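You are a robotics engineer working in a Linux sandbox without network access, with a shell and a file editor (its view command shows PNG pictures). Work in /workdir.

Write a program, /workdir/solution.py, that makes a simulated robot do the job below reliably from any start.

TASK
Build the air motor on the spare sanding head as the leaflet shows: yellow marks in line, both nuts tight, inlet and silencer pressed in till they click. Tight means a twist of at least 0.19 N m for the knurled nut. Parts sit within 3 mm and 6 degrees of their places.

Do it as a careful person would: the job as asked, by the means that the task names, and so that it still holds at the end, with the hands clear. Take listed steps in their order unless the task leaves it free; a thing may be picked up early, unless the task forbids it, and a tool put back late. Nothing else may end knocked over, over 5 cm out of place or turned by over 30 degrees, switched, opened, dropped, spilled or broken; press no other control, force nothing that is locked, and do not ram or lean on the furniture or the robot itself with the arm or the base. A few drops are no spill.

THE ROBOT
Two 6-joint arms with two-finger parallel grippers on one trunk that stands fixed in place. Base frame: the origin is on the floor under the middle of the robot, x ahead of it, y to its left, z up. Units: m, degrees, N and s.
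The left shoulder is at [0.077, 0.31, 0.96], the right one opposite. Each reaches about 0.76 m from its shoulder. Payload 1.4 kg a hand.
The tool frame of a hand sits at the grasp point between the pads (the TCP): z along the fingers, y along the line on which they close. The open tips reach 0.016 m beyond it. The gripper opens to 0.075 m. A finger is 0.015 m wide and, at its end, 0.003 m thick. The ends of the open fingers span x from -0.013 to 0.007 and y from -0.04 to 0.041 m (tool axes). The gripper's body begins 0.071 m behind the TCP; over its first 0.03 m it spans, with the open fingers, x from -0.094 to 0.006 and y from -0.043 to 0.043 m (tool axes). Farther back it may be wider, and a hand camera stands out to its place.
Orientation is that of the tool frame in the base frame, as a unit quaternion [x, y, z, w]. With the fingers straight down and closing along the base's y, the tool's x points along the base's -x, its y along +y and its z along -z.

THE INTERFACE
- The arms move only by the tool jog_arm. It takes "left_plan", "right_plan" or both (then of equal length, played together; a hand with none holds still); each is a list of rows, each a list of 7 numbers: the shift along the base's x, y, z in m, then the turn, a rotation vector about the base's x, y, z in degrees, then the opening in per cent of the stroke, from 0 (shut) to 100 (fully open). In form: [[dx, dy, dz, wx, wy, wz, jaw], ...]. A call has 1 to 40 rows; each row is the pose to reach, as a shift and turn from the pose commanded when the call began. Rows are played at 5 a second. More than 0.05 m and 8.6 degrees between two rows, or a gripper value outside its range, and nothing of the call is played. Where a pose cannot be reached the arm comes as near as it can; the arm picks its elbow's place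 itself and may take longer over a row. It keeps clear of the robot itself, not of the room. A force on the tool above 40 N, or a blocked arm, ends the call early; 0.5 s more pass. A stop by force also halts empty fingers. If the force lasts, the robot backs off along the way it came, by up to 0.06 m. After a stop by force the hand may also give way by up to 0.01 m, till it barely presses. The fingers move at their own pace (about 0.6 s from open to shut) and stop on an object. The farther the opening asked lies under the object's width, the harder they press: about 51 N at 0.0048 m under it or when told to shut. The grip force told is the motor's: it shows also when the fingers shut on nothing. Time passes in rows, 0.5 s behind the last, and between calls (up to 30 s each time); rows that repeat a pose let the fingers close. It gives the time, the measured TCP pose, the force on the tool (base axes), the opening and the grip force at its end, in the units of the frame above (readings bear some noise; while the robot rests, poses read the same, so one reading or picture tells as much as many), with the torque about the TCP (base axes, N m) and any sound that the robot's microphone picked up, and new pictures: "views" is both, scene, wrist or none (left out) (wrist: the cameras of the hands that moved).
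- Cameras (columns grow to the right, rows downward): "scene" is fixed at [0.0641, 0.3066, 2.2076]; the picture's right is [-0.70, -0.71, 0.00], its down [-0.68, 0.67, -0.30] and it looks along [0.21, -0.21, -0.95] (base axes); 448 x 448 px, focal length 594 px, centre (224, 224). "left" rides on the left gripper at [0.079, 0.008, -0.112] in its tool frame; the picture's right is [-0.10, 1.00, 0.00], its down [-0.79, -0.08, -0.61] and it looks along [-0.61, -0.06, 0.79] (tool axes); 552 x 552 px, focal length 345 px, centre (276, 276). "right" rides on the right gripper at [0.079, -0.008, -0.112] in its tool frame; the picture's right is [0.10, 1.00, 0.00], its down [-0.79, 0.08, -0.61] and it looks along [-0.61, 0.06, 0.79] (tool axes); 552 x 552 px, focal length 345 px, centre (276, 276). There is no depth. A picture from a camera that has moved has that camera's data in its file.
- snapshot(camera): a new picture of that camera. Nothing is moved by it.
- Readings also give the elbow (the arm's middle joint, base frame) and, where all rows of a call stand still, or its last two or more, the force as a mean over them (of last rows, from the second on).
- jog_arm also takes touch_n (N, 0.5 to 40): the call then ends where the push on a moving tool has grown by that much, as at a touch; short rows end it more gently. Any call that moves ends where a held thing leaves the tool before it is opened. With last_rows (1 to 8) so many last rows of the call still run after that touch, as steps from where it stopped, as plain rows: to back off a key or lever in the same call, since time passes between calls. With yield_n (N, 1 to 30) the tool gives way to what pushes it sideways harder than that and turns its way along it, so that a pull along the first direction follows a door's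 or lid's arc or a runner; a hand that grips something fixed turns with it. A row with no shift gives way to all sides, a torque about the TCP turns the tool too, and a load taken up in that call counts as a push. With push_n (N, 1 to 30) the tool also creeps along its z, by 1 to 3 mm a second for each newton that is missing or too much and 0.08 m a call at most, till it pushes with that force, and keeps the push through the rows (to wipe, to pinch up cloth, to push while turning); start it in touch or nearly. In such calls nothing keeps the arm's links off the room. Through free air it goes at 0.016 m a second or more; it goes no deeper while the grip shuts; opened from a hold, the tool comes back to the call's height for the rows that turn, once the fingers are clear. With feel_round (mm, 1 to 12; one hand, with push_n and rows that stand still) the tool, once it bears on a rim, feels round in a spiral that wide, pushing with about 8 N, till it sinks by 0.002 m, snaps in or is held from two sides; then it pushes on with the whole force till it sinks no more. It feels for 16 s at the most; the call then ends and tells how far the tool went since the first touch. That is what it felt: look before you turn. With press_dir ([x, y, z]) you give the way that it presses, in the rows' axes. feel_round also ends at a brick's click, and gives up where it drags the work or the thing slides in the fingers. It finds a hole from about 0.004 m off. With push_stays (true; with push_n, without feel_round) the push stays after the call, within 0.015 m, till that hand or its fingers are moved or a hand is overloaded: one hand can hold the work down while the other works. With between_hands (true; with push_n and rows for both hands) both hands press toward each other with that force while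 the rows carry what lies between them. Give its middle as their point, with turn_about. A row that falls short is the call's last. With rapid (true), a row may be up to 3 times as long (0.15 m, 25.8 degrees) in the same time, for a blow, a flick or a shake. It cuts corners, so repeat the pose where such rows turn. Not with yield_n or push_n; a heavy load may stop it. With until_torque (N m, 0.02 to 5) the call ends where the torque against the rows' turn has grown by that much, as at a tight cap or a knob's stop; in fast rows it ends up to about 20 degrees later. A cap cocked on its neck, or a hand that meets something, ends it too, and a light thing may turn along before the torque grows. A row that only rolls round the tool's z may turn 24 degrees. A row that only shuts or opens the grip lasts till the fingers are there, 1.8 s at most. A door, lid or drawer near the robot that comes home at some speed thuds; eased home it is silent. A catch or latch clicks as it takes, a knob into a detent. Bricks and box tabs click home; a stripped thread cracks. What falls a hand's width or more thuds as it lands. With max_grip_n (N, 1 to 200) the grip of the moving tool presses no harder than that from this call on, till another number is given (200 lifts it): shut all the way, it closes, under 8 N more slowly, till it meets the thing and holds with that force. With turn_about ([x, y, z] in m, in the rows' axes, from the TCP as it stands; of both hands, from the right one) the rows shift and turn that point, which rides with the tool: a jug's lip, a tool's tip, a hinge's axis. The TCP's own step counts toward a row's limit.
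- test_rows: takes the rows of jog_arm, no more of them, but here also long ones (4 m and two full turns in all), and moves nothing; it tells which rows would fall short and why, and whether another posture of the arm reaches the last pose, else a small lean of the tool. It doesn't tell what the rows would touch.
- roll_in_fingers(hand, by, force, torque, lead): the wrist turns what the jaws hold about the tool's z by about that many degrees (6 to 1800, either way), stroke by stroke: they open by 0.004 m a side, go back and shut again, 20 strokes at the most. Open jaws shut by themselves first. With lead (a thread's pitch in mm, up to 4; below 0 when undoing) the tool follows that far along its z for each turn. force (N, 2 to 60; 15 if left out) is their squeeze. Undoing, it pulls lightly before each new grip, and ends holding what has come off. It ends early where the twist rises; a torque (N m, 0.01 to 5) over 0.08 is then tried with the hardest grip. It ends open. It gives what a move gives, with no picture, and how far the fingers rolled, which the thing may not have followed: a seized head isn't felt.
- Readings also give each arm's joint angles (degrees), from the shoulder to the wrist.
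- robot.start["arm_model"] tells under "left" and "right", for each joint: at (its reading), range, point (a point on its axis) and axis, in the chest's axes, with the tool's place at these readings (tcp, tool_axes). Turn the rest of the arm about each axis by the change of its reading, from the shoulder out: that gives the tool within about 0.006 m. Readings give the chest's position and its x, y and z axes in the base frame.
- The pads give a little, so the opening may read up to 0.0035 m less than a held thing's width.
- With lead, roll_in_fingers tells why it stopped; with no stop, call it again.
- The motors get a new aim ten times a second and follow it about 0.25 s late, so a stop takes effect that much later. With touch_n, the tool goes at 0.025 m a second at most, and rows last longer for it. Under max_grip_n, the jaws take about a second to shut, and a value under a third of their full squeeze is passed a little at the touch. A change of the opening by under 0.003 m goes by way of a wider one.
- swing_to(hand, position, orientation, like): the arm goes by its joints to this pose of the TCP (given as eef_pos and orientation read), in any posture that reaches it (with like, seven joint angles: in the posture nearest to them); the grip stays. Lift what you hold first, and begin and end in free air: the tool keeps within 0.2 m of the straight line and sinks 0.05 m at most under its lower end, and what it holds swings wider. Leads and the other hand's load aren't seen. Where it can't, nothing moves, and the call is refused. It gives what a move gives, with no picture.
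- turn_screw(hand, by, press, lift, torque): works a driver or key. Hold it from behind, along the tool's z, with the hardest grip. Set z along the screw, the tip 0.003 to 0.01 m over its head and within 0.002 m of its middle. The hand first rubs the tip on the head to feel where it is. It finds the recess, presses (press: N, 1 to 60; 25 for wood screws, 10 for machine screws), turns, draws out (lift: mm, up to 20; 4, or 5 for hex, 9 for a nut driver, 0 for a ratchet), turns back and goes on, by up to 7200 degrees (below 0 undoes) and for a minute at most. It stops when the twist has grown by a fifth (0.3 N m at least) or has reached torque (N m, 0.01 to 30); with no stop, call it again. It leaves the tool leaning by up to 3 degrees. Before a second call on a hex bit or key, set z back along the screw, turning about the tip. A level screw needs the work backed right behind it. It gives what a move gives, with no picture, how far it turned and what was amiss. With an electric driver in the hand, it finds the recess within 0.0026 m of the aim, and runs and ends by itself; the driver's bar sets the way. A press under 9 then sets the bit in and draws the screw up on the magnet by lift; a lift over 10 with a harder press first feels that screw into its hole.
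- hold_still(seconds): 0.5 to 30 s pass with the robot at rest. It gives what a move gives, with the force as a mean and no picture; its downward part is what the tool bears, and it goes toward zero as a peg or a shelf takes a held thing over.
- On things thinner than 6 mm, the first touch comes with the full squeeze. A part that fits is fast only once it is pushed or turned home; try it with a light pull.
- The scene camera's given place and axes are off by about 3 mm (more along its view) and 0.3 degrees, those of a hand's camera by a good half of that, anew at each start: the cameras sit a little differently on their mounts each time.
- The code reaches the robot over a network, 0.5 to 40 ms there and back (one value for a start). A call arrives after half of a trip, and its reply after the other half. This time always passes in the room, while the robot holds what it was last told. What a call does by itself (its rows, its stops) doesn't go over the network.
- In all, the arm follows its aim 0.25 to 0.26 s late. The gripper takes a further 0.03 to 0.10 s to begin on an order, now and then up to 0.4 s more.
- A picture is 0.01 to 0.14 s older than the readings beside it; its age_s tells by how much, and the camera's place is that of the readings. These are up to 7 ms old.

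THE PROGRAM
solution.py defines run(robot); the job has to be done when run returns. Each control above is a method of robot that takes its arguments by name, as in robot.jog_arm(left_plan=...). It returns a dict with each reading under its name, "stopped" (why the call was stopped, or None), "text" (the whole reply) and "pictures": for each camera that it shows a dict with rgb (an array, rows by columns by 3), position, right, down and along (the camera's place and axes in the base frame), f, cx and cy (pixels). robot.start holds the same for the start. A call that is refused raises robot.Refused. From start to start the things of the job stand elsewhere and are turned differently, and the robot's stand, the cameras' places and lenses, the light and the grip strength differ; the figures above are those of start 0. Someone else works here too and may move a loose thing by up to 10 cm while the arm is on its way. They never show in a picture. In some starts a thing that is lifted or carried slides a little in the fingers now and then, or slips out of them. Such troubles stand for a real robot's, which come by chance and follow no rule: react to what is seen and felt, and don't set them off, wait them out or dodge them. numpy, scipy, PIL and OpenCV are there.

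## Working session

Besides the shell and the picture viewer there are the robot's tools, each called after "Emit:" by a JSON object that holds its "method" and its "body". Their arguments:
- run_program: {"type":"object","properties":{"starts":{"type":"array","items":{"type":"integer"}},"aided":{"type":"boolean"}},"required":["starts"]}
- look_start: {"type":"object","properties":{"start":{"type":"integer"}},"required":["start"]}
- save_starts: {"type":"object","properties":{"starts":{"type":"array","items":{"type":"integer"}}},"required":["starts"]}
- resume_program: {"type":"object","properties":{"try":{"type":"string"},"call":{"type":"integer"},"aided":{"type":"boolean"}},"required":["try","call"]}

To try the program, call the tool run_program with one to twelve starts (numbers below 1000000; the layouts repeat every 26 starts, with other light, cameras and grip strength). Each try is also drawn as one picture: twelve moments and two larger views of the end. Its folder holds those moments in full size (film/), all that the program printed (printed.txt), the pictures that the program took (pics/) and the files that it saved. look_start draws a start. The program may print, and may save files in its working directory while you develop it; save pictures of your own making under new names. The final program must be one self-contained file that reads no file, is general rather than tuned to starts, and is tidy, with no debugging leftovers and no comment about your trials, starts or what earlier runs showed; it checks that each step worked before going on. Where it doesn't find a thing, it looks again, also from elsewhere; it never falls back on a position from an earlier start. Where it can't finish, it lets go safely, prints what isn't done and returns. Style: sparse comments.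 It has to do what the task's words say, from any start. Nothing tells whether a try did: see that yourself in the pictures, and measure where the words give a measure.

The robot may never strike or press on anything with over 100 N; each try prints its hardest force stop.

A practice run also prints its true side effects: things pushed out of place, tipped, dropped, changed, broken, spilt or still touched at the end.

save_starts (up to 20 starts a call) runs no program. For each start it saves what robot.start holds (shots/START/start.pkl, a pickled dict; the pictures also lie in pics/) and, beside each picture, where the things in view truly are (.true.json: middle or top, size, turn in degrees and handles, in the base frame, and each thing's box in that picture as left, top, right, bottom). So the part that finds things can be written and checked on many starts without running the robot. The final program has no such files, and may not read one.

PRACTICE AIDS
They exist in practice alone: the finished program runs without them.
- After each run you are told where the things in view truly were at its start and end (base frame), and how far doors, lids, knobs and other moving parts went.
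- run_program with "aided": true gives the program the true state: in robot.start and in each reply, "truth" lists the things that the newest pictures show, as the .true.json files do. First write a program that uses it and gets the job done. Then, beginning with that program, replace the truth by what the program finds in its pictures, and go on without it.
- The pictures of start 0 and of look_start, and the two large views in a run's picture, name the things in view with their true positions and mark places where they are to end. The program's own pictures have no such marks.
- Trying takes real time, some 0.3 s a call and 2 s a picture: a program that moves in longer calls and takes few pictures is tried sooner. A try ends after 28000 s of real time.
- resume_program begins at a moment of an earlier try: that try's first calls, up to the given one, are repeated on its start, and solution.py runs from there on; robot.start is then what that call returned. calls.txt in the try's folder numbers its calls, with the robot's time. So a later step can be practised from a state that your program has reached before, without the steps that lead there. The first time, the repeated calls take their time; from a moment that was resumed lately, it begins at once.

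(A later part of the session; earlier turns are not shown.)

```bash
cd /workdir; ls; wc -l src/*; ls dev; ls tries 2>/dev/null | tail -30
```

```text
dev
pics
runs
shots
solution.py
src
start0
view
   181 src/a_geometry.py
   159 src/b_shapes.py
    83 src/c_parts.py
   190 src/d_vision.py
   299 src/e_arm.py
    84 src/f_head.py
   179 src/g_room.py
   206 src/gg_find.py
   101 src/h_survey.py
   108 src/i_locate.py
   163 src/j_grasps.py
    57 src/jj_rake.py
   291 src/k_hands.py
   456 src/m_job.py
    14 src/n_run.py
  2571 total
base0.py
build.py
cal1.pkl
cal1.py
cal2.py
cal3.pkl
cal3.py
cal4.py
cal5.py
cal6.py
det.pkl
det.py
dr.py
dry.py
e1.py
e2.py
e3.py
e4.py
e5.py
e6.py
ed.py
eng.py
exp_drag.py
exp_o.py
exp_w.py
eye.py
far.py
final.py
fit_idx.pkl
fr.pkl
fr.py
g1.py
g2.py
g3.py
g4.py
g5.py
g6.py
g7.py
g8.py
harness.py
he.py
he2.py
heads.pkl
hf.py
kin0.py
lay.py
layouts.pkl
lg
lib.py
lofty.py
main.py
mk.py
mont.py
mv.py
nf.py
nf2.py
osc.pkl
osc.py
p1.py
p2.py
p3.py
plan.py
refind.py
rr.py
sh.py
show.py
sm.py
st
sv.py
t.py
t1.py
t2.py
undef.py
vd.py
vo.py
vt.py
w.py
wf.py
wf2.py
wv.py
x1.py
x2.py
x3.py
```

```bash
cd /workdir; cat src/c_parts.py src/j_grasps.py
```

```text
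# ---------------------------------------------------------------- the things on the table

SEAT, STUD_TOP, STUD_Y, RIB = 70, 151, 36, 8
SCREWS = np.array([[86 * x, 86 * y, 16.3] for x, y in ((1, 1), (1, -1), (-1, -1), (-1, 1))]
                  + [[84 * np.cos(a * DEG), 84 * np.sin(a * DEG), 40.3] for a in (0, 120, 240)]) * MM
BROWN = np.array([1.0, -1.4, 0.4], np.float32)


def slab(height, hole=4.7):
    holes = [ring(hole, z, 0, y, face) for y in (STUD_Y, -STUD_Y) for z, face in ((height, "t"), (0, "b"))]
    return [Prism(28.8, 46.8, 14.3, 0.1, height - 0.1)] + holes


def rotor_slots(z, normal):
    lines = []
    for k in range(5):
        a, b, c, d = apply(rot_z(72 * k * DEG), [[19.5, 1.9, z], [8.8, 1.9, z], [8.8, -1.9, z], [19.5, -1.9, z]])
        lines += [(a, b, normal), (b, c, normal), (c, d, normal)]
    return lines


STUDS = Shape([p for y in (STUD_Y, -STUD_Y) for p in (disc(3.95, SEAT, STUD_TOP - 2, 0, y, "s"), ring(2.6, STUD_TOP, 0, y))])
HEAD = Shape(
    [Prism(99.7, 99.7, 14, 0, 9.9, edges="t"), disc(74, 10, 36, edges=""), disc(64, 36, 48, edges=""),
     disc(50, 48, 58.5, edges="t"), Prism(28.8, 46.8, 14.3, 58.5, SEAT, edges="t"),
     ring(13.3, SEAT)]
    + [Prism(30, half, 1, 52 - rise, 52 + rise, 59, -49, -40, edges="") for half, rise in ((12.5, 5), (9.5, 9.5), (5, 13))]
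    + [Prism(13, 8, 0.1, 10, 35, 81 * np.cos(a * DEG), 81 * np.sin(a * DEG), a, edges="") for a in (0, 120, 240)]
    + STUDS.prisms, 4)

SHAPES = {
    "bearing": Shape([disc(12.85, 0.2, 7.8)] + [ring(r, z, face=face) for r in (10.85, 7.4) for z, face in ((7.8, "t"), (0.2, "b"))]),
    "shaft": Shape([disc(4.8, 2, 68, edges="s"), disc(3.7, 0, 70, edges="tb")]),
    "plate": Shape(slab(10) + [ring(5.8, 10), ring(5.8, 0, face="b")], 3),
    "rotor": Shape([disc(19.85, 0, 29.8), ring(5.5, 29.8), ring(5.5, 0, face="b")], 2, rotor_slots(29.8, UP) + rotor_slots(0, -UP)),
    "cylinder": Shape(slab(30, 4.5) + [ring(22.95, 30, 2.1), ring(22.95, 0, 2.1, face="b")], 3),
    "vane": Shape([Prism(5.3, 1.45, 0.3, 0, 29.8)], 1.2, tint=BROWN),
    "cover": Shape(slab(16, 4.9) + [disc(8.2, 16, 26.5, 16), disc(8.2, 16, 26.5, -16),
                                    ring(4.3, 26.6, 16), ring(4.3, 26.6, -16)], 3),
    "washer": Shape([disc(8.5, 0, 1.8, edges="t"), ring(4.5, 1.8), ring(4.5, 0, face="b")], 1.5),
    "nut": Shape([disc(12.1, 5, 18), disc(8, 0, 5, edges="b"), ring(4.2, 18)]),
    "inlet": Shape([disc(3.8, 0.2, 10, edges="bs"), disc(7.4, 10, 26), disc(5.9, 26, 32, edges="ts"), disc(5.7, 36.5, 39, edges="s"),
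                    disc(4, 32, 44, edges="t"), ring(2.65, 44)], 1.5),
    "silencer": Shape([disc(3.7, 0.3, 10, edges="bs"), disc(7.9, 10, 15), disc(7.9, 15, 46, edges="ts"), disc(6, 46, 48, edges="t")], 1.5),
    "block": Shape([Prism(85, 27.5, 0.1, 0, 18, 0, 22.5), Prism(85, 22.5, 0.1, 0, 28, 0, -27.5)], 5),
    "board": Shape([Prism(62.5, 45, 0.1, 0, 8, -37.5), Prism(37.5, 45, 0.1, 0, 21, 62.5)]
                   + [p for y in (22, -22) for p in (Prism(22, 4, 0.1, 8, 8 + RIB, -68, y, edges="t"), ring(5, 21, 62, y))], 5),
    "leaflet": Shape([Prism(151, 210, 0.1, -1, 0, 151, edges="t")], 10),
}
LEAFLET_LEAN = shift(-0.073, 0, 0.003) @ rot_y(-61 * DEG)
ROUND = ("bearing", "shaft", "washer", "nut", "inlet", "silencer")
FITTINGS = ("inlet", "silencer")
TIPPY = ("shaft", "vane") + FITTINGS
ROTOR_TOP = Shape([ring(19.85, 29.8), ring(5.5, 29.8)], 1.2, rotor_slots(29.8, UP))


# ---------------------------------------------------------------- the hand

FULL_OPENING = 0.075
FINGERTIP = np.array([0, 0, 16 * MM])
# Sections of a finger: z, front x, back x, thickness at the front and at the back.
FINGER = [(15.5, 6, -6.8, 2.7, 2.7), (-12, 6, -28, 7.7, 5), (-52, 6, -75, 22.5, 10)]
FINGER_OUTLINE = Shape([], 1.0, [(np.multiply(a, [1, side, 1]), np.multiply(b, [1, side, 1]), (1, 0, 0)) for side in (1, -1) for a, b in (
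    ((5.5, 44.34, -9.1), (5.5, 40.33, 13.4)), ((5.5, 37.5, 14.9), (5.5, 39.5, 14.9)),
    ((1.5, 37.5, 14.9), (-6.5, 37.5, 14.9)), ((-9.95, 37.5, 10.9), (-28.7, 37.5, -15.1)))])


def box(xs, ys, zs):
    return np.array(list(itertools.product(xs, ys, zs))) * MM


@functools.lru_cache(None)
def hand_at(half_millimetres):
    half, pieces = half_millimetres / 4, []
    for side, sections in itertools.product((1, -1), zip(FINGER, FINGER[1:])):
        pieces.append(MM * np.array([[x, side * (half + y), z] for z, front, back, thick, thin in sections
                                     for x, y in ((front, 0), (front, thick), (back, 0), (back, thin))]))
    flanges = [box((-94, 6), (side * half, side * (half + 24)), (-52, -71)) for side in (1, -1)]
    return Hulls(pieces + flanges + [box((-94, 6), (-43, 43), (-71, -101))])


def hand_shape(opening):
    return hand_at(round(2 * opening / MM))
# ---------------------------------------------------------------- choosing grasps

# width and height of the fingertips (mm), squeeze (N), weight (N), angle after which the part looks the same (degrees)
Grip = collections.namedtuple("Grip", "width height squeeze weight symmetry")
GRIPS = {
    "bearing": Grip(26, 3.5, 45, 0.3, 0), "shaft": Grip(10, 44, 25, 0.4, 0), "plate": Grip(58, 2.5, 45, 3.9, 180),
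    "rotor": Grip(40, 10, 30, 2.2, 0), "cylinder": Grip(58, 10, 45, 2.8, 360), "vane": Grip(10.8, 22, 30, 0, 180),
    "cover": Grip(58, 4, 45, 2.1, 360), "washer": Grip(17, -6, 18, 0, 0), "nut": Grip(24.5, 7, 20, 0.2, 0),
    "inlet": Grip(15, 15, 40, 0.2, 0), "silencer": Grip(16, 18, 40, 0.1, 0),
}
PRESS_RADII = {"bearing": 9.5, "plate": 20, "rotor": 14, "cylinder": 26.5, "cover": 21, "washer": 6.5, "nut": 8}
Grasp = collections.namedtuple("Grasp", "score arm tool opening")
WORKABLE, GOOD, FAR = 0.3, 0.9, 0.54


def heading(arm, point):
    return np.arctan2(*(point - arm_base(arm.hand))[1::-1])


def distance_from(arm, point):
    return norm((point - arm_base(arm.hand))[:2])


def spins(kind, T, arm, step=15):
    """The turns about a part's axis that leave it as it is; for a round part they set out from the arm's heading."""
    if toppled(T) % 180:
        return [np.eye(4)]
    first = 0 if GRIPS[kind].symmetry else heading(arm, T[:3, 3]) - yaw_of(T)
    return [rot_z(first + a * DEG) for a in range(0, 360, GRIPS[kind].symmetry or step)]


def pinch(height, pitch, offset=0.0, azimuth=np.pi / 2, inset=3.5):
    """The tool's pose, in a part's frame, with the lowest corner of the fingertips at that height.

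    Leaning fingers reach so many millimetres farther, which keeps the part's axis well within their pads.
    """
    along = inset * MM * np.clip(pitch / (25 * DEG), -1, 1)
    lift = 6 * MM * np.sin(abs(pitch)) - along * np.sin(pitch)
    return shift(0, offset, height + lift) @ tool_turn(azimuth, pitch) @ shift(-along, 0, -FINGERTIP[2])


def holds(kind, fallen=0):
    """Ways to hold a part that stands or has fallen over, each with a factor that tells how well it is liked."""
    grip = GRIPS[kind]
    if fallen:
        stance = lying(SHAPES[kind], fallen)
        _, y, z = apply(stance, (grip.height + 3) * MM * UP)
        return [(inv(stance) @ pinch(max(z - 6 * MM, 0.2 * MM), pitch * DEG, y, azimuth * DEG), 1 - abs(pitch) / 300)
                for pitch in range(-35, 46, 5) for azimuth in (90, -90)]
    if kind == "washer":
        return [(pinch(height * MM, pitch * DEG), liking * (1 - abs(pitch) / 300 - max(pitch - 15, 0) / 70))
                for pitch in range(-40, 46, 5) for height, liking in ((grip.height, 1), (0.5, 0.4))]
    offsets = (0, -10, 10, -20, 20) if grip.width > 50 else (0,)
    azimuths = (90, -90) if grip.symmetry == 360 else (90,)
    lifts = (0, 6) if kind in FITTINGS + ("rotor", "cylinder") else (0, 4.5) if kind == "nut" else (0,)
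    inset = {"shaft": 7.5, "silencer": 7, "inlet": 5}.get(kind, 3.5)
    return [(pinch((grip.height + lift) * MM, pitch * DEG, offset * MM, azimuth * DEG, inset),
             (1 - (offset / 32) ** 2 - abs(pitch) / 300) * (1 - lift / 24))
            for pitch, offset, azimuth, lift in itertools.product(range(-40, 61, 5), offsets, azimuths, lifts)]


def best_pick(space, kind, T, hold):
    """The best way to take a part at T with the given hold."""
    best, width = Grasp(0.0, space.arm, None, 0), GRIPS[kind].width * MM
    for spin in spins(kind, T, space.arm, 5 if distance_from(space.arm, T[:3, 3]) > FAR else 15):
        tool = T @ spin @ hold
        for play, liking in ((18 * MM, 1.0), (9 * MM, 0.6)):
            opening = min(width + play, FULL_OPENING)
            score = liking * space.comfort(tool, opening)
            for rise in (0.015, 0.035):
                if score > best.score:
                    q = space.arm.reach(shift(z=rise) @ tool)
                    score = min(score, liking * space.clearance(q, opening, footing=True))
            if score > best.score and kind == "washer":
                score = min(score, 1.5 * space.clearance(space.arm.inverse(tool), width - 2 * MM, footing=True))
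                score *= 1 if space.grounded(tool, opening) else 0.3
            if score > best.score:
                best = Grasp(score, space.arm, tool, opening)
            if score > 1.2 or score <= -1:
                break
    return best


class Place:
    """Where a part is to go: its pose there, how far above that it first meets something, and how far it may slide alone.

    onward lists moves that the hand must be able to make with the part before it lets go.
    """

    def __init__(self, kind, T, entry=0.0, drops=(0,), mate=None, onward=()):
        self.kind, self.pose, self.entry, self.drops = kind, T, entry * MM, np.array(drops) * MM
        self.mate, self.onward = mate, onward

    def best(self, space, hold, step=15):
        """The score, the part's pose and the drop of the best way to bring it here with the given hold."""
        best = 0.0, None, 0.0
        opening = GRIPS[self.kind].width * MM
        for spin in spins(self.kind, self.pose, space.arm, step):
            tool = self.pose @ spin @ hold
            above = space.comfort(shift(z=self.entry + 10 * MM) @ tool, opening)
            for drop in self.drops:
                liking = 1 - (drop - self.drops[0]) / 0.07
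                score = liking * above
                for move in (np.eye(4), *self.onward):
                    if score > best[0]:
                        score = min(score, liking * space.comfort(shift(z=drop) @ move @ tool, opening))
                if score > best[0]:
                    best = score, self.pose @ spin, drop
        return best


RELEASE = 3.2 * MM


def place_scores(spaces, place, fallen=0):
    """The holds that can bring a part to the place, the best first: (score, space, hold)."""
    scored = [(liking * place.best(space, hold)[0], space, hold) for space in spaces for hold, liking in holds(place.kind, fallen)]
    return sorted((s for s in scored if s[0] > WORKABLE), key=lambda s: -s[0])


def both(a, b):
    return 0.0 if min(a, b) <= 0 else (2 / (a ** -3 + b ** -3)) ** (1 / 3)


def direct_grasp(kind, T, scored, floor=0.0):
    """The best grasp of a part at T among the scored holds."""
    best = Grasp(floor, None, None, 0)
    for score, space, hold in scored:
        if both(score, 2) <= best.score:
            break
        grasp = best_pick(space, kind, T, hold)
        if both(score, grasp.score) > best.score:
            best = grasp._replace(score=both(score, grasp.score))
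    return best


def best_touch(spaces, points):
    """How shut fingers best bear on all the points from above; the tool's pose is given for a point at the origin."""
    best = Grasp(0.0, None, None, 0)
    for space, yaw, pitch in itertools.product(spaces, range(-60, 61, 15), range(-20, 61, 10)):
        hold = pinch(0, pitch * DEG, 0, yaw * DEG + heading(space.arm, points[0]))
        score = liking = 1.6 * (1 - abs(pitch) / 200 - abs(yaw) / 600)
        for point in points:
            if score > best.score:
                score = min(score, liking / 1.6 * space.comfort(shift(*point) @ hold, 0))
        if score > best.score:
            best = Grasp(score, space.arm, hold, 0)
    return best


def best_sweep(spaces, seat, opening):
    """The arm, the hold and the two ends of the widest arc through which a nut over the seat can be turned."""
    sweeps = []
    for space, pitch in itertools.product(spaces, range(0, 51, 5)):
        hold = pinch(GRIPS["nut"].height * MM, pitch * DEG, 0, heading(space.arm, seat))

        def free(angle):
            tools = [shift(*(seat + z * UP)) @ rot_z(angle) @ hold for z in (0, 8 * MM)]
            return all(space.arm.inverse(T)[2] > 46 * DEG and space.comfort(T, opening) > 0.5 for T in tools)

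        ends = [max(itertools.takewhile(free, way * np.arange(0, 81, 5) * DEG), key=abs, default=0.0) for way in (-1, 1)]
        sweeps.append((ends[1] - ends[0] - pitch ** 2 / 50 * DEG, space.arm, hold, *ends))
    return max(sweeps, key=lambda sweep: sweep[0])[1:]
```

```bash
cd /workdir; cat src/k_hands.py
```

```text
# ---------------------------------------------------------------- handling parts

class Bench:
    """The two arms and all that stands on the table."""

    def __init__(self, robot):
        self.arms = [Arm(robot, hand) for hand in SIDE]
        self.arms[0].other, self.arms[1].other = self.arms[::-1]
        self.things, self.walls, self.head = [], np.zeros((0, 3)), None

    def space(self, arm, without=(), postures=()):
        away = [a.held for a in self.arms] + list(without)
        return Space(arm, [t for t in self.things if t not in away], self.walls, postures or [posture(arm.other, *REST)])

    def travel(self, arm, q, opening=None, without=()):
        """Goes to a posture; the other arm makes room if it has to."""
        other = arm.other
        arm.opening = arm.opening if opening is None else opening
        width = max(arm.opening, arm.width)
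        for last_try in (False, True):
            space = self.space(arm, without, [other.q])
            try:
                if not last_try and space.clearance(q, width) < min(1, self.space(arm, without).clearance(q, width)):
                    raise Failure("the other arm is in the way")
                stops = space.route(arm.q, q, width, 1.5 if last_try else 0)
                break
            except Failure:
                if last_try:
                    raise
                self.park(other)
        self.run_through(arm, stops)

    def run_through(self, arm, stops):
        path = [q for a, b in zip(stops, stops[1:]) for q in arm.joint_path(a, b, 0.03 if arm.held else 0.04)]
        path.insert(-1, 0.7 * path[-1] + 0.3 * ([stops[0]] + path)[-2])
        arm.trim = np.zeros(3)
        if not arm.follow(path, ease=True) or np.abs(arm.q - stops[-1]).max() > 8 * DEG:
            raise Failure(f"the {arm.hand} arm stopped on its way")

    def park(self, arm):
        rest = posture(arm, *REST)
        if np.abs(arm.q - rest).max() > 5 * DEG:
            self.run_through(arm, self.space(arm, postures=[arm.other.q]).route(arm.q, rest, arm.width, 1.5))

    def look(self, arm, subject):
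        """A picture that knows what may hide the subject."""
        view, other = arm.view(), arm.other
        view.screens = screens(view, subject, self.things) + [(hand_shape(other.width), other.tool)]
        return view

    def relocate(self, arm, part, radius):
        """Corrects the pose of a part at rest from a new picture; a hidden part goes by its holder, or stays as it was."""
        view, holder = self.look(arm, part), self.holder(part)
        if holder:
            fit = fit_resting([view], holder, radius)
            holder = holder if fit.support > 0.4 else None
        if holder:
            for thing in [t for t in self.things if self.holder(t) is holder]:
                thing.pose = fit.pose @ inv(holder.pose) @ thing.pose
            holder.pose = fit.pose
        fit = fit_resting([view], part, radius, bool(holder))
        log('  relocate', part.kind, (gap(fit.pose, part.pose) / U).round(1), round(fit.support, 2), fit.count, keep=([view], part, fit.pose), level=2)  #D
        if fit.count >= 10 and fit.support > 0.45:
            part.pose = fit.pose
        elif fit.count >= 20 and not (holder and fit.support > 0.1):
            raise Lost(f"the {part.kind} is not where it was")

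    def holder(self, part):
        """The block or board that a part rests on, if any."""
        for thing in self.things:
            if thing.kind in ("block", "board") and thing is not part and part.pose[2, 3] > thing.pose[2, 3] + 3 * MM:
                if thing.shape.distance(apply(inv(thing.pose), [part.pose[:3, 3]]))[0] < 4 * MM:
                    return thing
        return None

    def pick(self, part, grasp):
        arm, grip, hold = grasp.arm, GRIPS[part.kind], inv(part.pose) @ grasp.tool
        rise = max(0.035, part.cloud[:, 2].max() + 0.02 - apply(grasp.tool, FINGERTIP)[2])
        thickness, beside_rib = np.ptp(part.cloud[:, 2]), apply(grasp.tool, FINGERTIP)[2] < part.cloud[:, 2].min()

        def over_ground(tool):
            return apply(tool, hand_shape(grasp.opening).corners)[:, 2].min() - part.cloud[:, 2].min() + RIB * MM * beside_rib

        thin, flush = thickness < 0.012, thickness < 4 * MM and self.space(arm, [part]).grounded(grasp.tool, grasp.opening)
        if flush:
            hold = inv(part.pose) @ shift(z=2.2 * MM - over_ground(grasp.tool)) @ grasp.tool
        self.travel(arm, arm.reach(shift(z=rise) @ grasp.tool), grasp.opening)
        self.relocate(arm, part, 14 * MM)
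        arm.land(shift(z=2 * MM * thin) @ part.pose @ hold, rise - 0.01)
        for attempt in range(6):
            if attempt < 2:
                self.relocate(arm, part, 4 * MM)
                sight = part.middle - apply(arm.tool, arm.mount[:3, 3])
            miss = apply(part.pose @ hold, FINGERTIP) - apply(arm.tool, FINGERTIP)
            log('  pick miss', (miss / MM).round(1), (gap(part.pose @ hold, arm.tool)[3:] / DEG).round(1))  #D
            if attempt == 5 or max(norm(miss[:2]) / 1.7, abs(miss[2]) / (0.7 if thin and not flush else 1.5)) < (1 + 0.25 * attempt) * MM:
                break
            arm.land(part.pose @ hold)
        if flush:
            arm.grip((grip.width + 8) * MM)
            arm.force, arm.force_point = -2.5 * UP, FINGERTIP
            arm.go(shift(z=-4 * MM) @ part.pose @ hold, 2 * MM)
            log('  touch', round(over_ground(arm.tool) / MM, 1), unit(sight).round(2))  #D
            part.pose = shift(*(unit(sight) * np.clip(over_ground(arm.tool) / unit(sight)[2], -5 * MM, 5 * MM))) @ part.pose
        if flush and beside_rib:
            arm.force = np.zeros(3)
            arm.go(shift(z=1.2 * MM) @ arm.tool, ease=True)
        arm.grip(0, grip.squeeze + 10 * flush)
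        arm.force = np.zeros(3)
        log('  width', round(arm.width / MM, 1), round(over_ground(arm.tool) / MM, 1), arm.reply[arm.hand + '_finger_force'])  #D
        if abs(arm.width / MM + 1.2 - grip.width) > 3.2:
            arm.grip(grasp.opening)
            arm.go(shift(z=rise) @ arm.tool)
            raise Lost(f"the fingers missed the {part.kind}")
        arm.in_hand = inv(arm.tool) @ part.pose
        arm.in_hand[1, 3] = inv(hold)[1, 3]
        arm.held, arm.force, arm.force_point = part, grip.weight * UP, apply(inv(arm.tool), part.middle)
        arm.go(shift(z=0.04) @ arm.tool, 0.01)

    def watch(self, arm, point, postures, part, slope=0.6, elsewhere=False):
        """Brings the other hand's camera to where it sees the point from the side while the arm works there."""
        eye = arm.other
        space, tool = self.space(eye, [part], postures), arm.forward(postures[0])
        sight, present = (unit(point - apply(T, a.mount[:3, 3])) for T, a in ((tool, arm), (eye.tool, eye)))
        screens = [(hand_shape(GRIPS[part.kind].width * MM), inv(tool)), (STUDS, inv(self.head))]
        screens += [(t.shape, inv(t.pose)) for t in self.things if t.built and t.cloud[:, 2].max() > point[2] + 4 * MM]
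        small = part.kind in ("vane", "washer")

        def merit(camera):
            ray, distance = unit(point - camera[:3, 3]), norm(point - camera[:3, 3])
            across = unit(np.cross(UP, ray)) * (7 if small else 10)
            heights = (4,) if part.kind == "washer" else (2, 9, 16)
            probes = point + MM * np.array([a * across + z * UP for a in (-1, -0.6, -0.25, 0, 0.25, 0.6, 1) for z in heights])
            hidden = np.any([shape.hides(apply(into, camera[:3, 3]), apply(into, probes), 0) for shape, into in screens], axis=0)
            backed = STUDS.hides(apply(inv(self.head), point + ray), apply(inv(self.head), probes), 0)
            return (1.5 * min(norm(np.cross(ray, sight)), 0.85) - (3 if small else 1.5) * hidden.mean() - 0.4 * backed.mean()
                    - 0.9 * abs(ray[2] + slope) - 3 * distance - 2 * norm(ray - camera[:3, 2]) ** 2
                    - 5 * elsewhere * max(0.2 - abs(np.cross(ray, present)[2]), 0))

        found, towards = [], heading(eye, point)
        for yaw, pitch, distance, aim in itertools.product(range(-78, 79, 6), (-8, 4, 14, 24, 34), (0.21, 0.24, 0.28, 0.33), (0, 0.2)):
            R = tool_turn(towards + yaw * DEG, pitch * DEG)
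            T = shift(*(point - apply(R @ eye.mount, distance * np.array([0, -aim, 1])))) @ R
            q = eye.inverse(T)
            if eye.margin(q) > 0:
                found.append((merit(T @ eye.mount) - 3 * max(STEADY_ELBOW - q[2], 0), q))
        found.append((merit(eye.tool @ eye.mount) + (0.12 if eye.opening == FULL_OPENING else -9), eye.q))
        for _, q in sorted(found, key=lambda f: -f[0]):
            if space.clearance(q, FULL_OPENING) > 2:
                if np.abs(q - eye.q).max() > 0:
                    self.travel(eye, q, FULL_OPENING)
                return

    def views_of_head(self, subject, arms=None):
        """Pictures from both hands, their cameras placed by what they see of the head."""
        views = []
        for arm in arms or self.arms:
            view = self.look(arm, subject)
            screens = view.screens
            view.screens = [s for s in screens if s[0] is not HEAD] + [(subject.shape, subject.pose)]
            place_camera(view, self.head)
            view.screens = [(shape, shift(z=-1.2 * MM) @ T) for shape, T in screens]
            views.append(view)
        return views

    def locate_held(self, arm, loose, mate=None):
        """Measures where the held part and its mate are."""
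        part = arm.held
        part.pose = arm.tool @ arm.in_hand
        views = self.views_of_head(part)
        own = views[self.arms.index(arm)]
        fit = fit_held(views, part.shape, own, arm.in_hand, loose)
        if not loose and (fit.support < 0.75 or fit.surprise > 1.5):
            fit = max(fit, fit_held(views, part.shape, own, arm.in_hand, True), key=lambda f: f.support)
        log('  held', (gap(inv(own.tool) @ fit.pose, arm.in_hand) / U).round(1), round(fit.support, 2), fit.count, keep=(views, part, fit.pose), level=2)  #D
        if fit.support < 0.35:
            raise Lost(f"the {part.kind} is not seen in the fingers")
        part.pose, arm.in_hand = fit.pose, inv(own.tool) @ fit.pose
        part.doubt = np.sqrt(np.linalg.eigvalsh(fit.covariance[:3, :3]).max())
        if mate:
            for view in views:
                view.screens = [s for s in view.screens if s[0] is not mate.shape] + [(part.shape, part.pose)]
            refit_mate(views, mate)
        return inv(arm.tool) @ fit.pose

    def engage(self, arm, entry, depth, mate, radii, doubt):
        """Lines the held part up over the entry (given on the mate, if there is one) and rubs it in, once for each radius.

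        Returns how the part is carried and where the entry is; None if the part stays out or its pose is in more doubt than that.
        """
        part = arm.held
        if mate and mate.kind == "shaft":
            entry = shift(*-entry[:2, 3]) @ entry
        for attempt, radius in enumerate([*radii, None]):
            carried = self.locate_held(arm, attempt == 0, mate)
            goal = upright(mate.pose @ entry) if mate else entry
            if not GRIPS[part.kind].symmetry:
                goal = goal @ rot_z(yaw_of(inv(goal) @ part.pose))
            miss = gap(goal, part.pose)
            log(' engage', (miss / U).round(1), round(part.doubt / MM, 1))  #D
            if miss[2] > depth and norm(miss[:2]) < min(1.5 * MM + 1.2 * miss[2], (3.5 if part.kind == "nut" else 8) * MM):
                return carried, goal
            if norm(miss[3:]) > 10 * DEG and self.space(arm).clearance(arm.reach(goal @ inv(carried)), arm.width, footing=True) < 0.1:
                raise Failure(f"the {part.kind} has swung too far in the fingers")
            if not radius or part.doubt > doubt:
                return None
            if attempt or norm(miss[3:]) > 1.5 * DEG or norm(miss[:2]) > 4 * MM:
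                arm.land(shift(z=5 * MM) @ goal @ inv(carried))
            push, roundness = {"bearing": (1.3, 1), "washer": (1.8, 0.5)}.get(part.kind, (2.5, 1))
            arm.rub(goal @ inv(carried), radius * MM, push, (-1) ** attempt, roundness)

    def slide(self, arm, carried, goal):
        """Leads the engaged part straight down to the goal. Returns how far it stays short of it."""
        part = arm.held
        if not GRIPS[part.kind].symmetry:
            goal = goal @ rot_z(yaw_of(inv(goal) @ part.pose))
        stalls = 0
        while True:
            height = (arm.tool @ carried)[2, 3] - goal[2, 3]
            if height < 2 * MM or stalls > 1:
                return height
            aim = max(height - 0.022, 0)
            start, end = (shift(z=z) @ goal @ inv(carried) for z in (height, aim))
            arm.follow(arm.line_path(start, end, 0.005))
            if (arm.tool @ carried)[2, 3] - goal[2, 3] > aim + 3 * MM:
                arm.shake()
            log('  slide', (gap(arm.tool @ carried, goal) / U).round(1), round(aim / MM))  #D
            stalls += (arm.tool @ carried)[2, 3] - goal[2, 3] > height - 2 * MM

    def let_go(self, arm, carried, rise):
        """Eases the arm, opens the fingers and draws them straight up."""
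        part = arm.held
        arm.force = np.zeros(3)
        arm.relax()
        part.pose = arm.tool @ carried
        space, width = self.space(arm), GRIPS[part.kind].width * MM
        plays = [play for play in (10 * MM, 6 * MM) if space.clearance(arm.q, width + play, footing=True) > 0.9]
        arm.grip(width + max(plays + [RELEASE]))
        arm.held = None
        arm.go(shift(z=rise) @ arm.tool, 0.015)

    def inspect(self, part, seat, highest, arms=None):
        """Measures how a part that was let go lies over its seat: shift and turn."""
        views = self.views_of_head(part, arms)
        fit = fit_seated(views, part, seat, highest)
        log('  inspect', (gap(fit.pose, seat) / U).round(1), round(fit.support, 2), fit.count, keep=(views, part, fit.pose))  #D
        part.pose = fit.pose
        return fit

    def press(self, part, depth):
        """Bears on the high side of a part with shut fingers."""
        spots = PRESS_RADII.get(part.kind, 0) * MM * np.array([[np.cos(a), np.sin(a), 0] for a in np.arange(12) * np.pi / 6])
        spots[:, 2] = [max(p.z1 for p in part.shape.solids if p.flat_gap(apply(p.into, spot)) < 0) for spot in spots]
        spots = np.unique(apply(part.pose, spots), axis=0)
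        spots = spots[spots[:, 2] > spots[:, 2].max() - max(0.4 * MM, 0.2 * np.ptp(spots[:, 2]))]
        spaces = [self.space(arm, [part]) for arm in self.arms]
        touch, spot = max(((best_touch(spaces, [s + 0.02 * UP, s - min(depth, 6 * MM) * UP]), s) for s in spots), key=lambda t: t[0].score)
        arm = touch.arm
        if not arm:
            raise Failure(f"no hand can press the {part.kind} down")
        log('  PRESS', part.kind, arm.hand, round(touch.score, 2), round(depth / MM, 1), level=0)  #D
        on = shift(*spot) @ touch.tool
        above = shift(z=max(0.03, self.at(0, 0, STUD_TOP + 15)[2, 3] - spot[2])) @ on
        self.watch(arm, spot, [arm.reach(on), arm.reach(above)], part)
        self.travel(arm, arm.reach(above), MM)
        arm.land(shift(z=5 * MM) @ on, above[2, 3] - on[2, 3] - 0.015)
        arm.force_point = FINGERTIP
        arm.rub(shift(z=-min(depth, 4 * MM)) @ on, 3 * MM, 2.5)
        arm.go(above)

    def settle(self, part, seat, highest):
        """Makes sure that a part that was let go lies on its seat, and presses it there if it hangs.

        Returns False if the part is not there at all.
        """
        proof = 0.6 if part.kind == "washer" else 0.45
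        for attempt in range(6):
            seen = self.inspect(part, seat, highest).support > proof
            for arm in self.arms:
                if not seen:
                    self.park(arm)
                    self.watch(arm, apply(seat, part.shape.height * UP), [arm.q], part)
                    seen = self.inspect(part, seat, highest, [arm.other]).support > proof - 0.05
            if not seen:
                return False
            height, slack = part.pose[2, 3] - seat[2, 3], (1.7 + 0.25 * attempt) * MM
            if height < slack and tilt_of(part.pose) * part.shape.reach < slack:
                part.pose = shift(z=-height) @ (part.pose if part.kind == "shaft" else upright(part.pose))
                return True
            self.press(part, max(height, 0))
        raise Failure(f"the {part.kind} does not go down to its seat")
```

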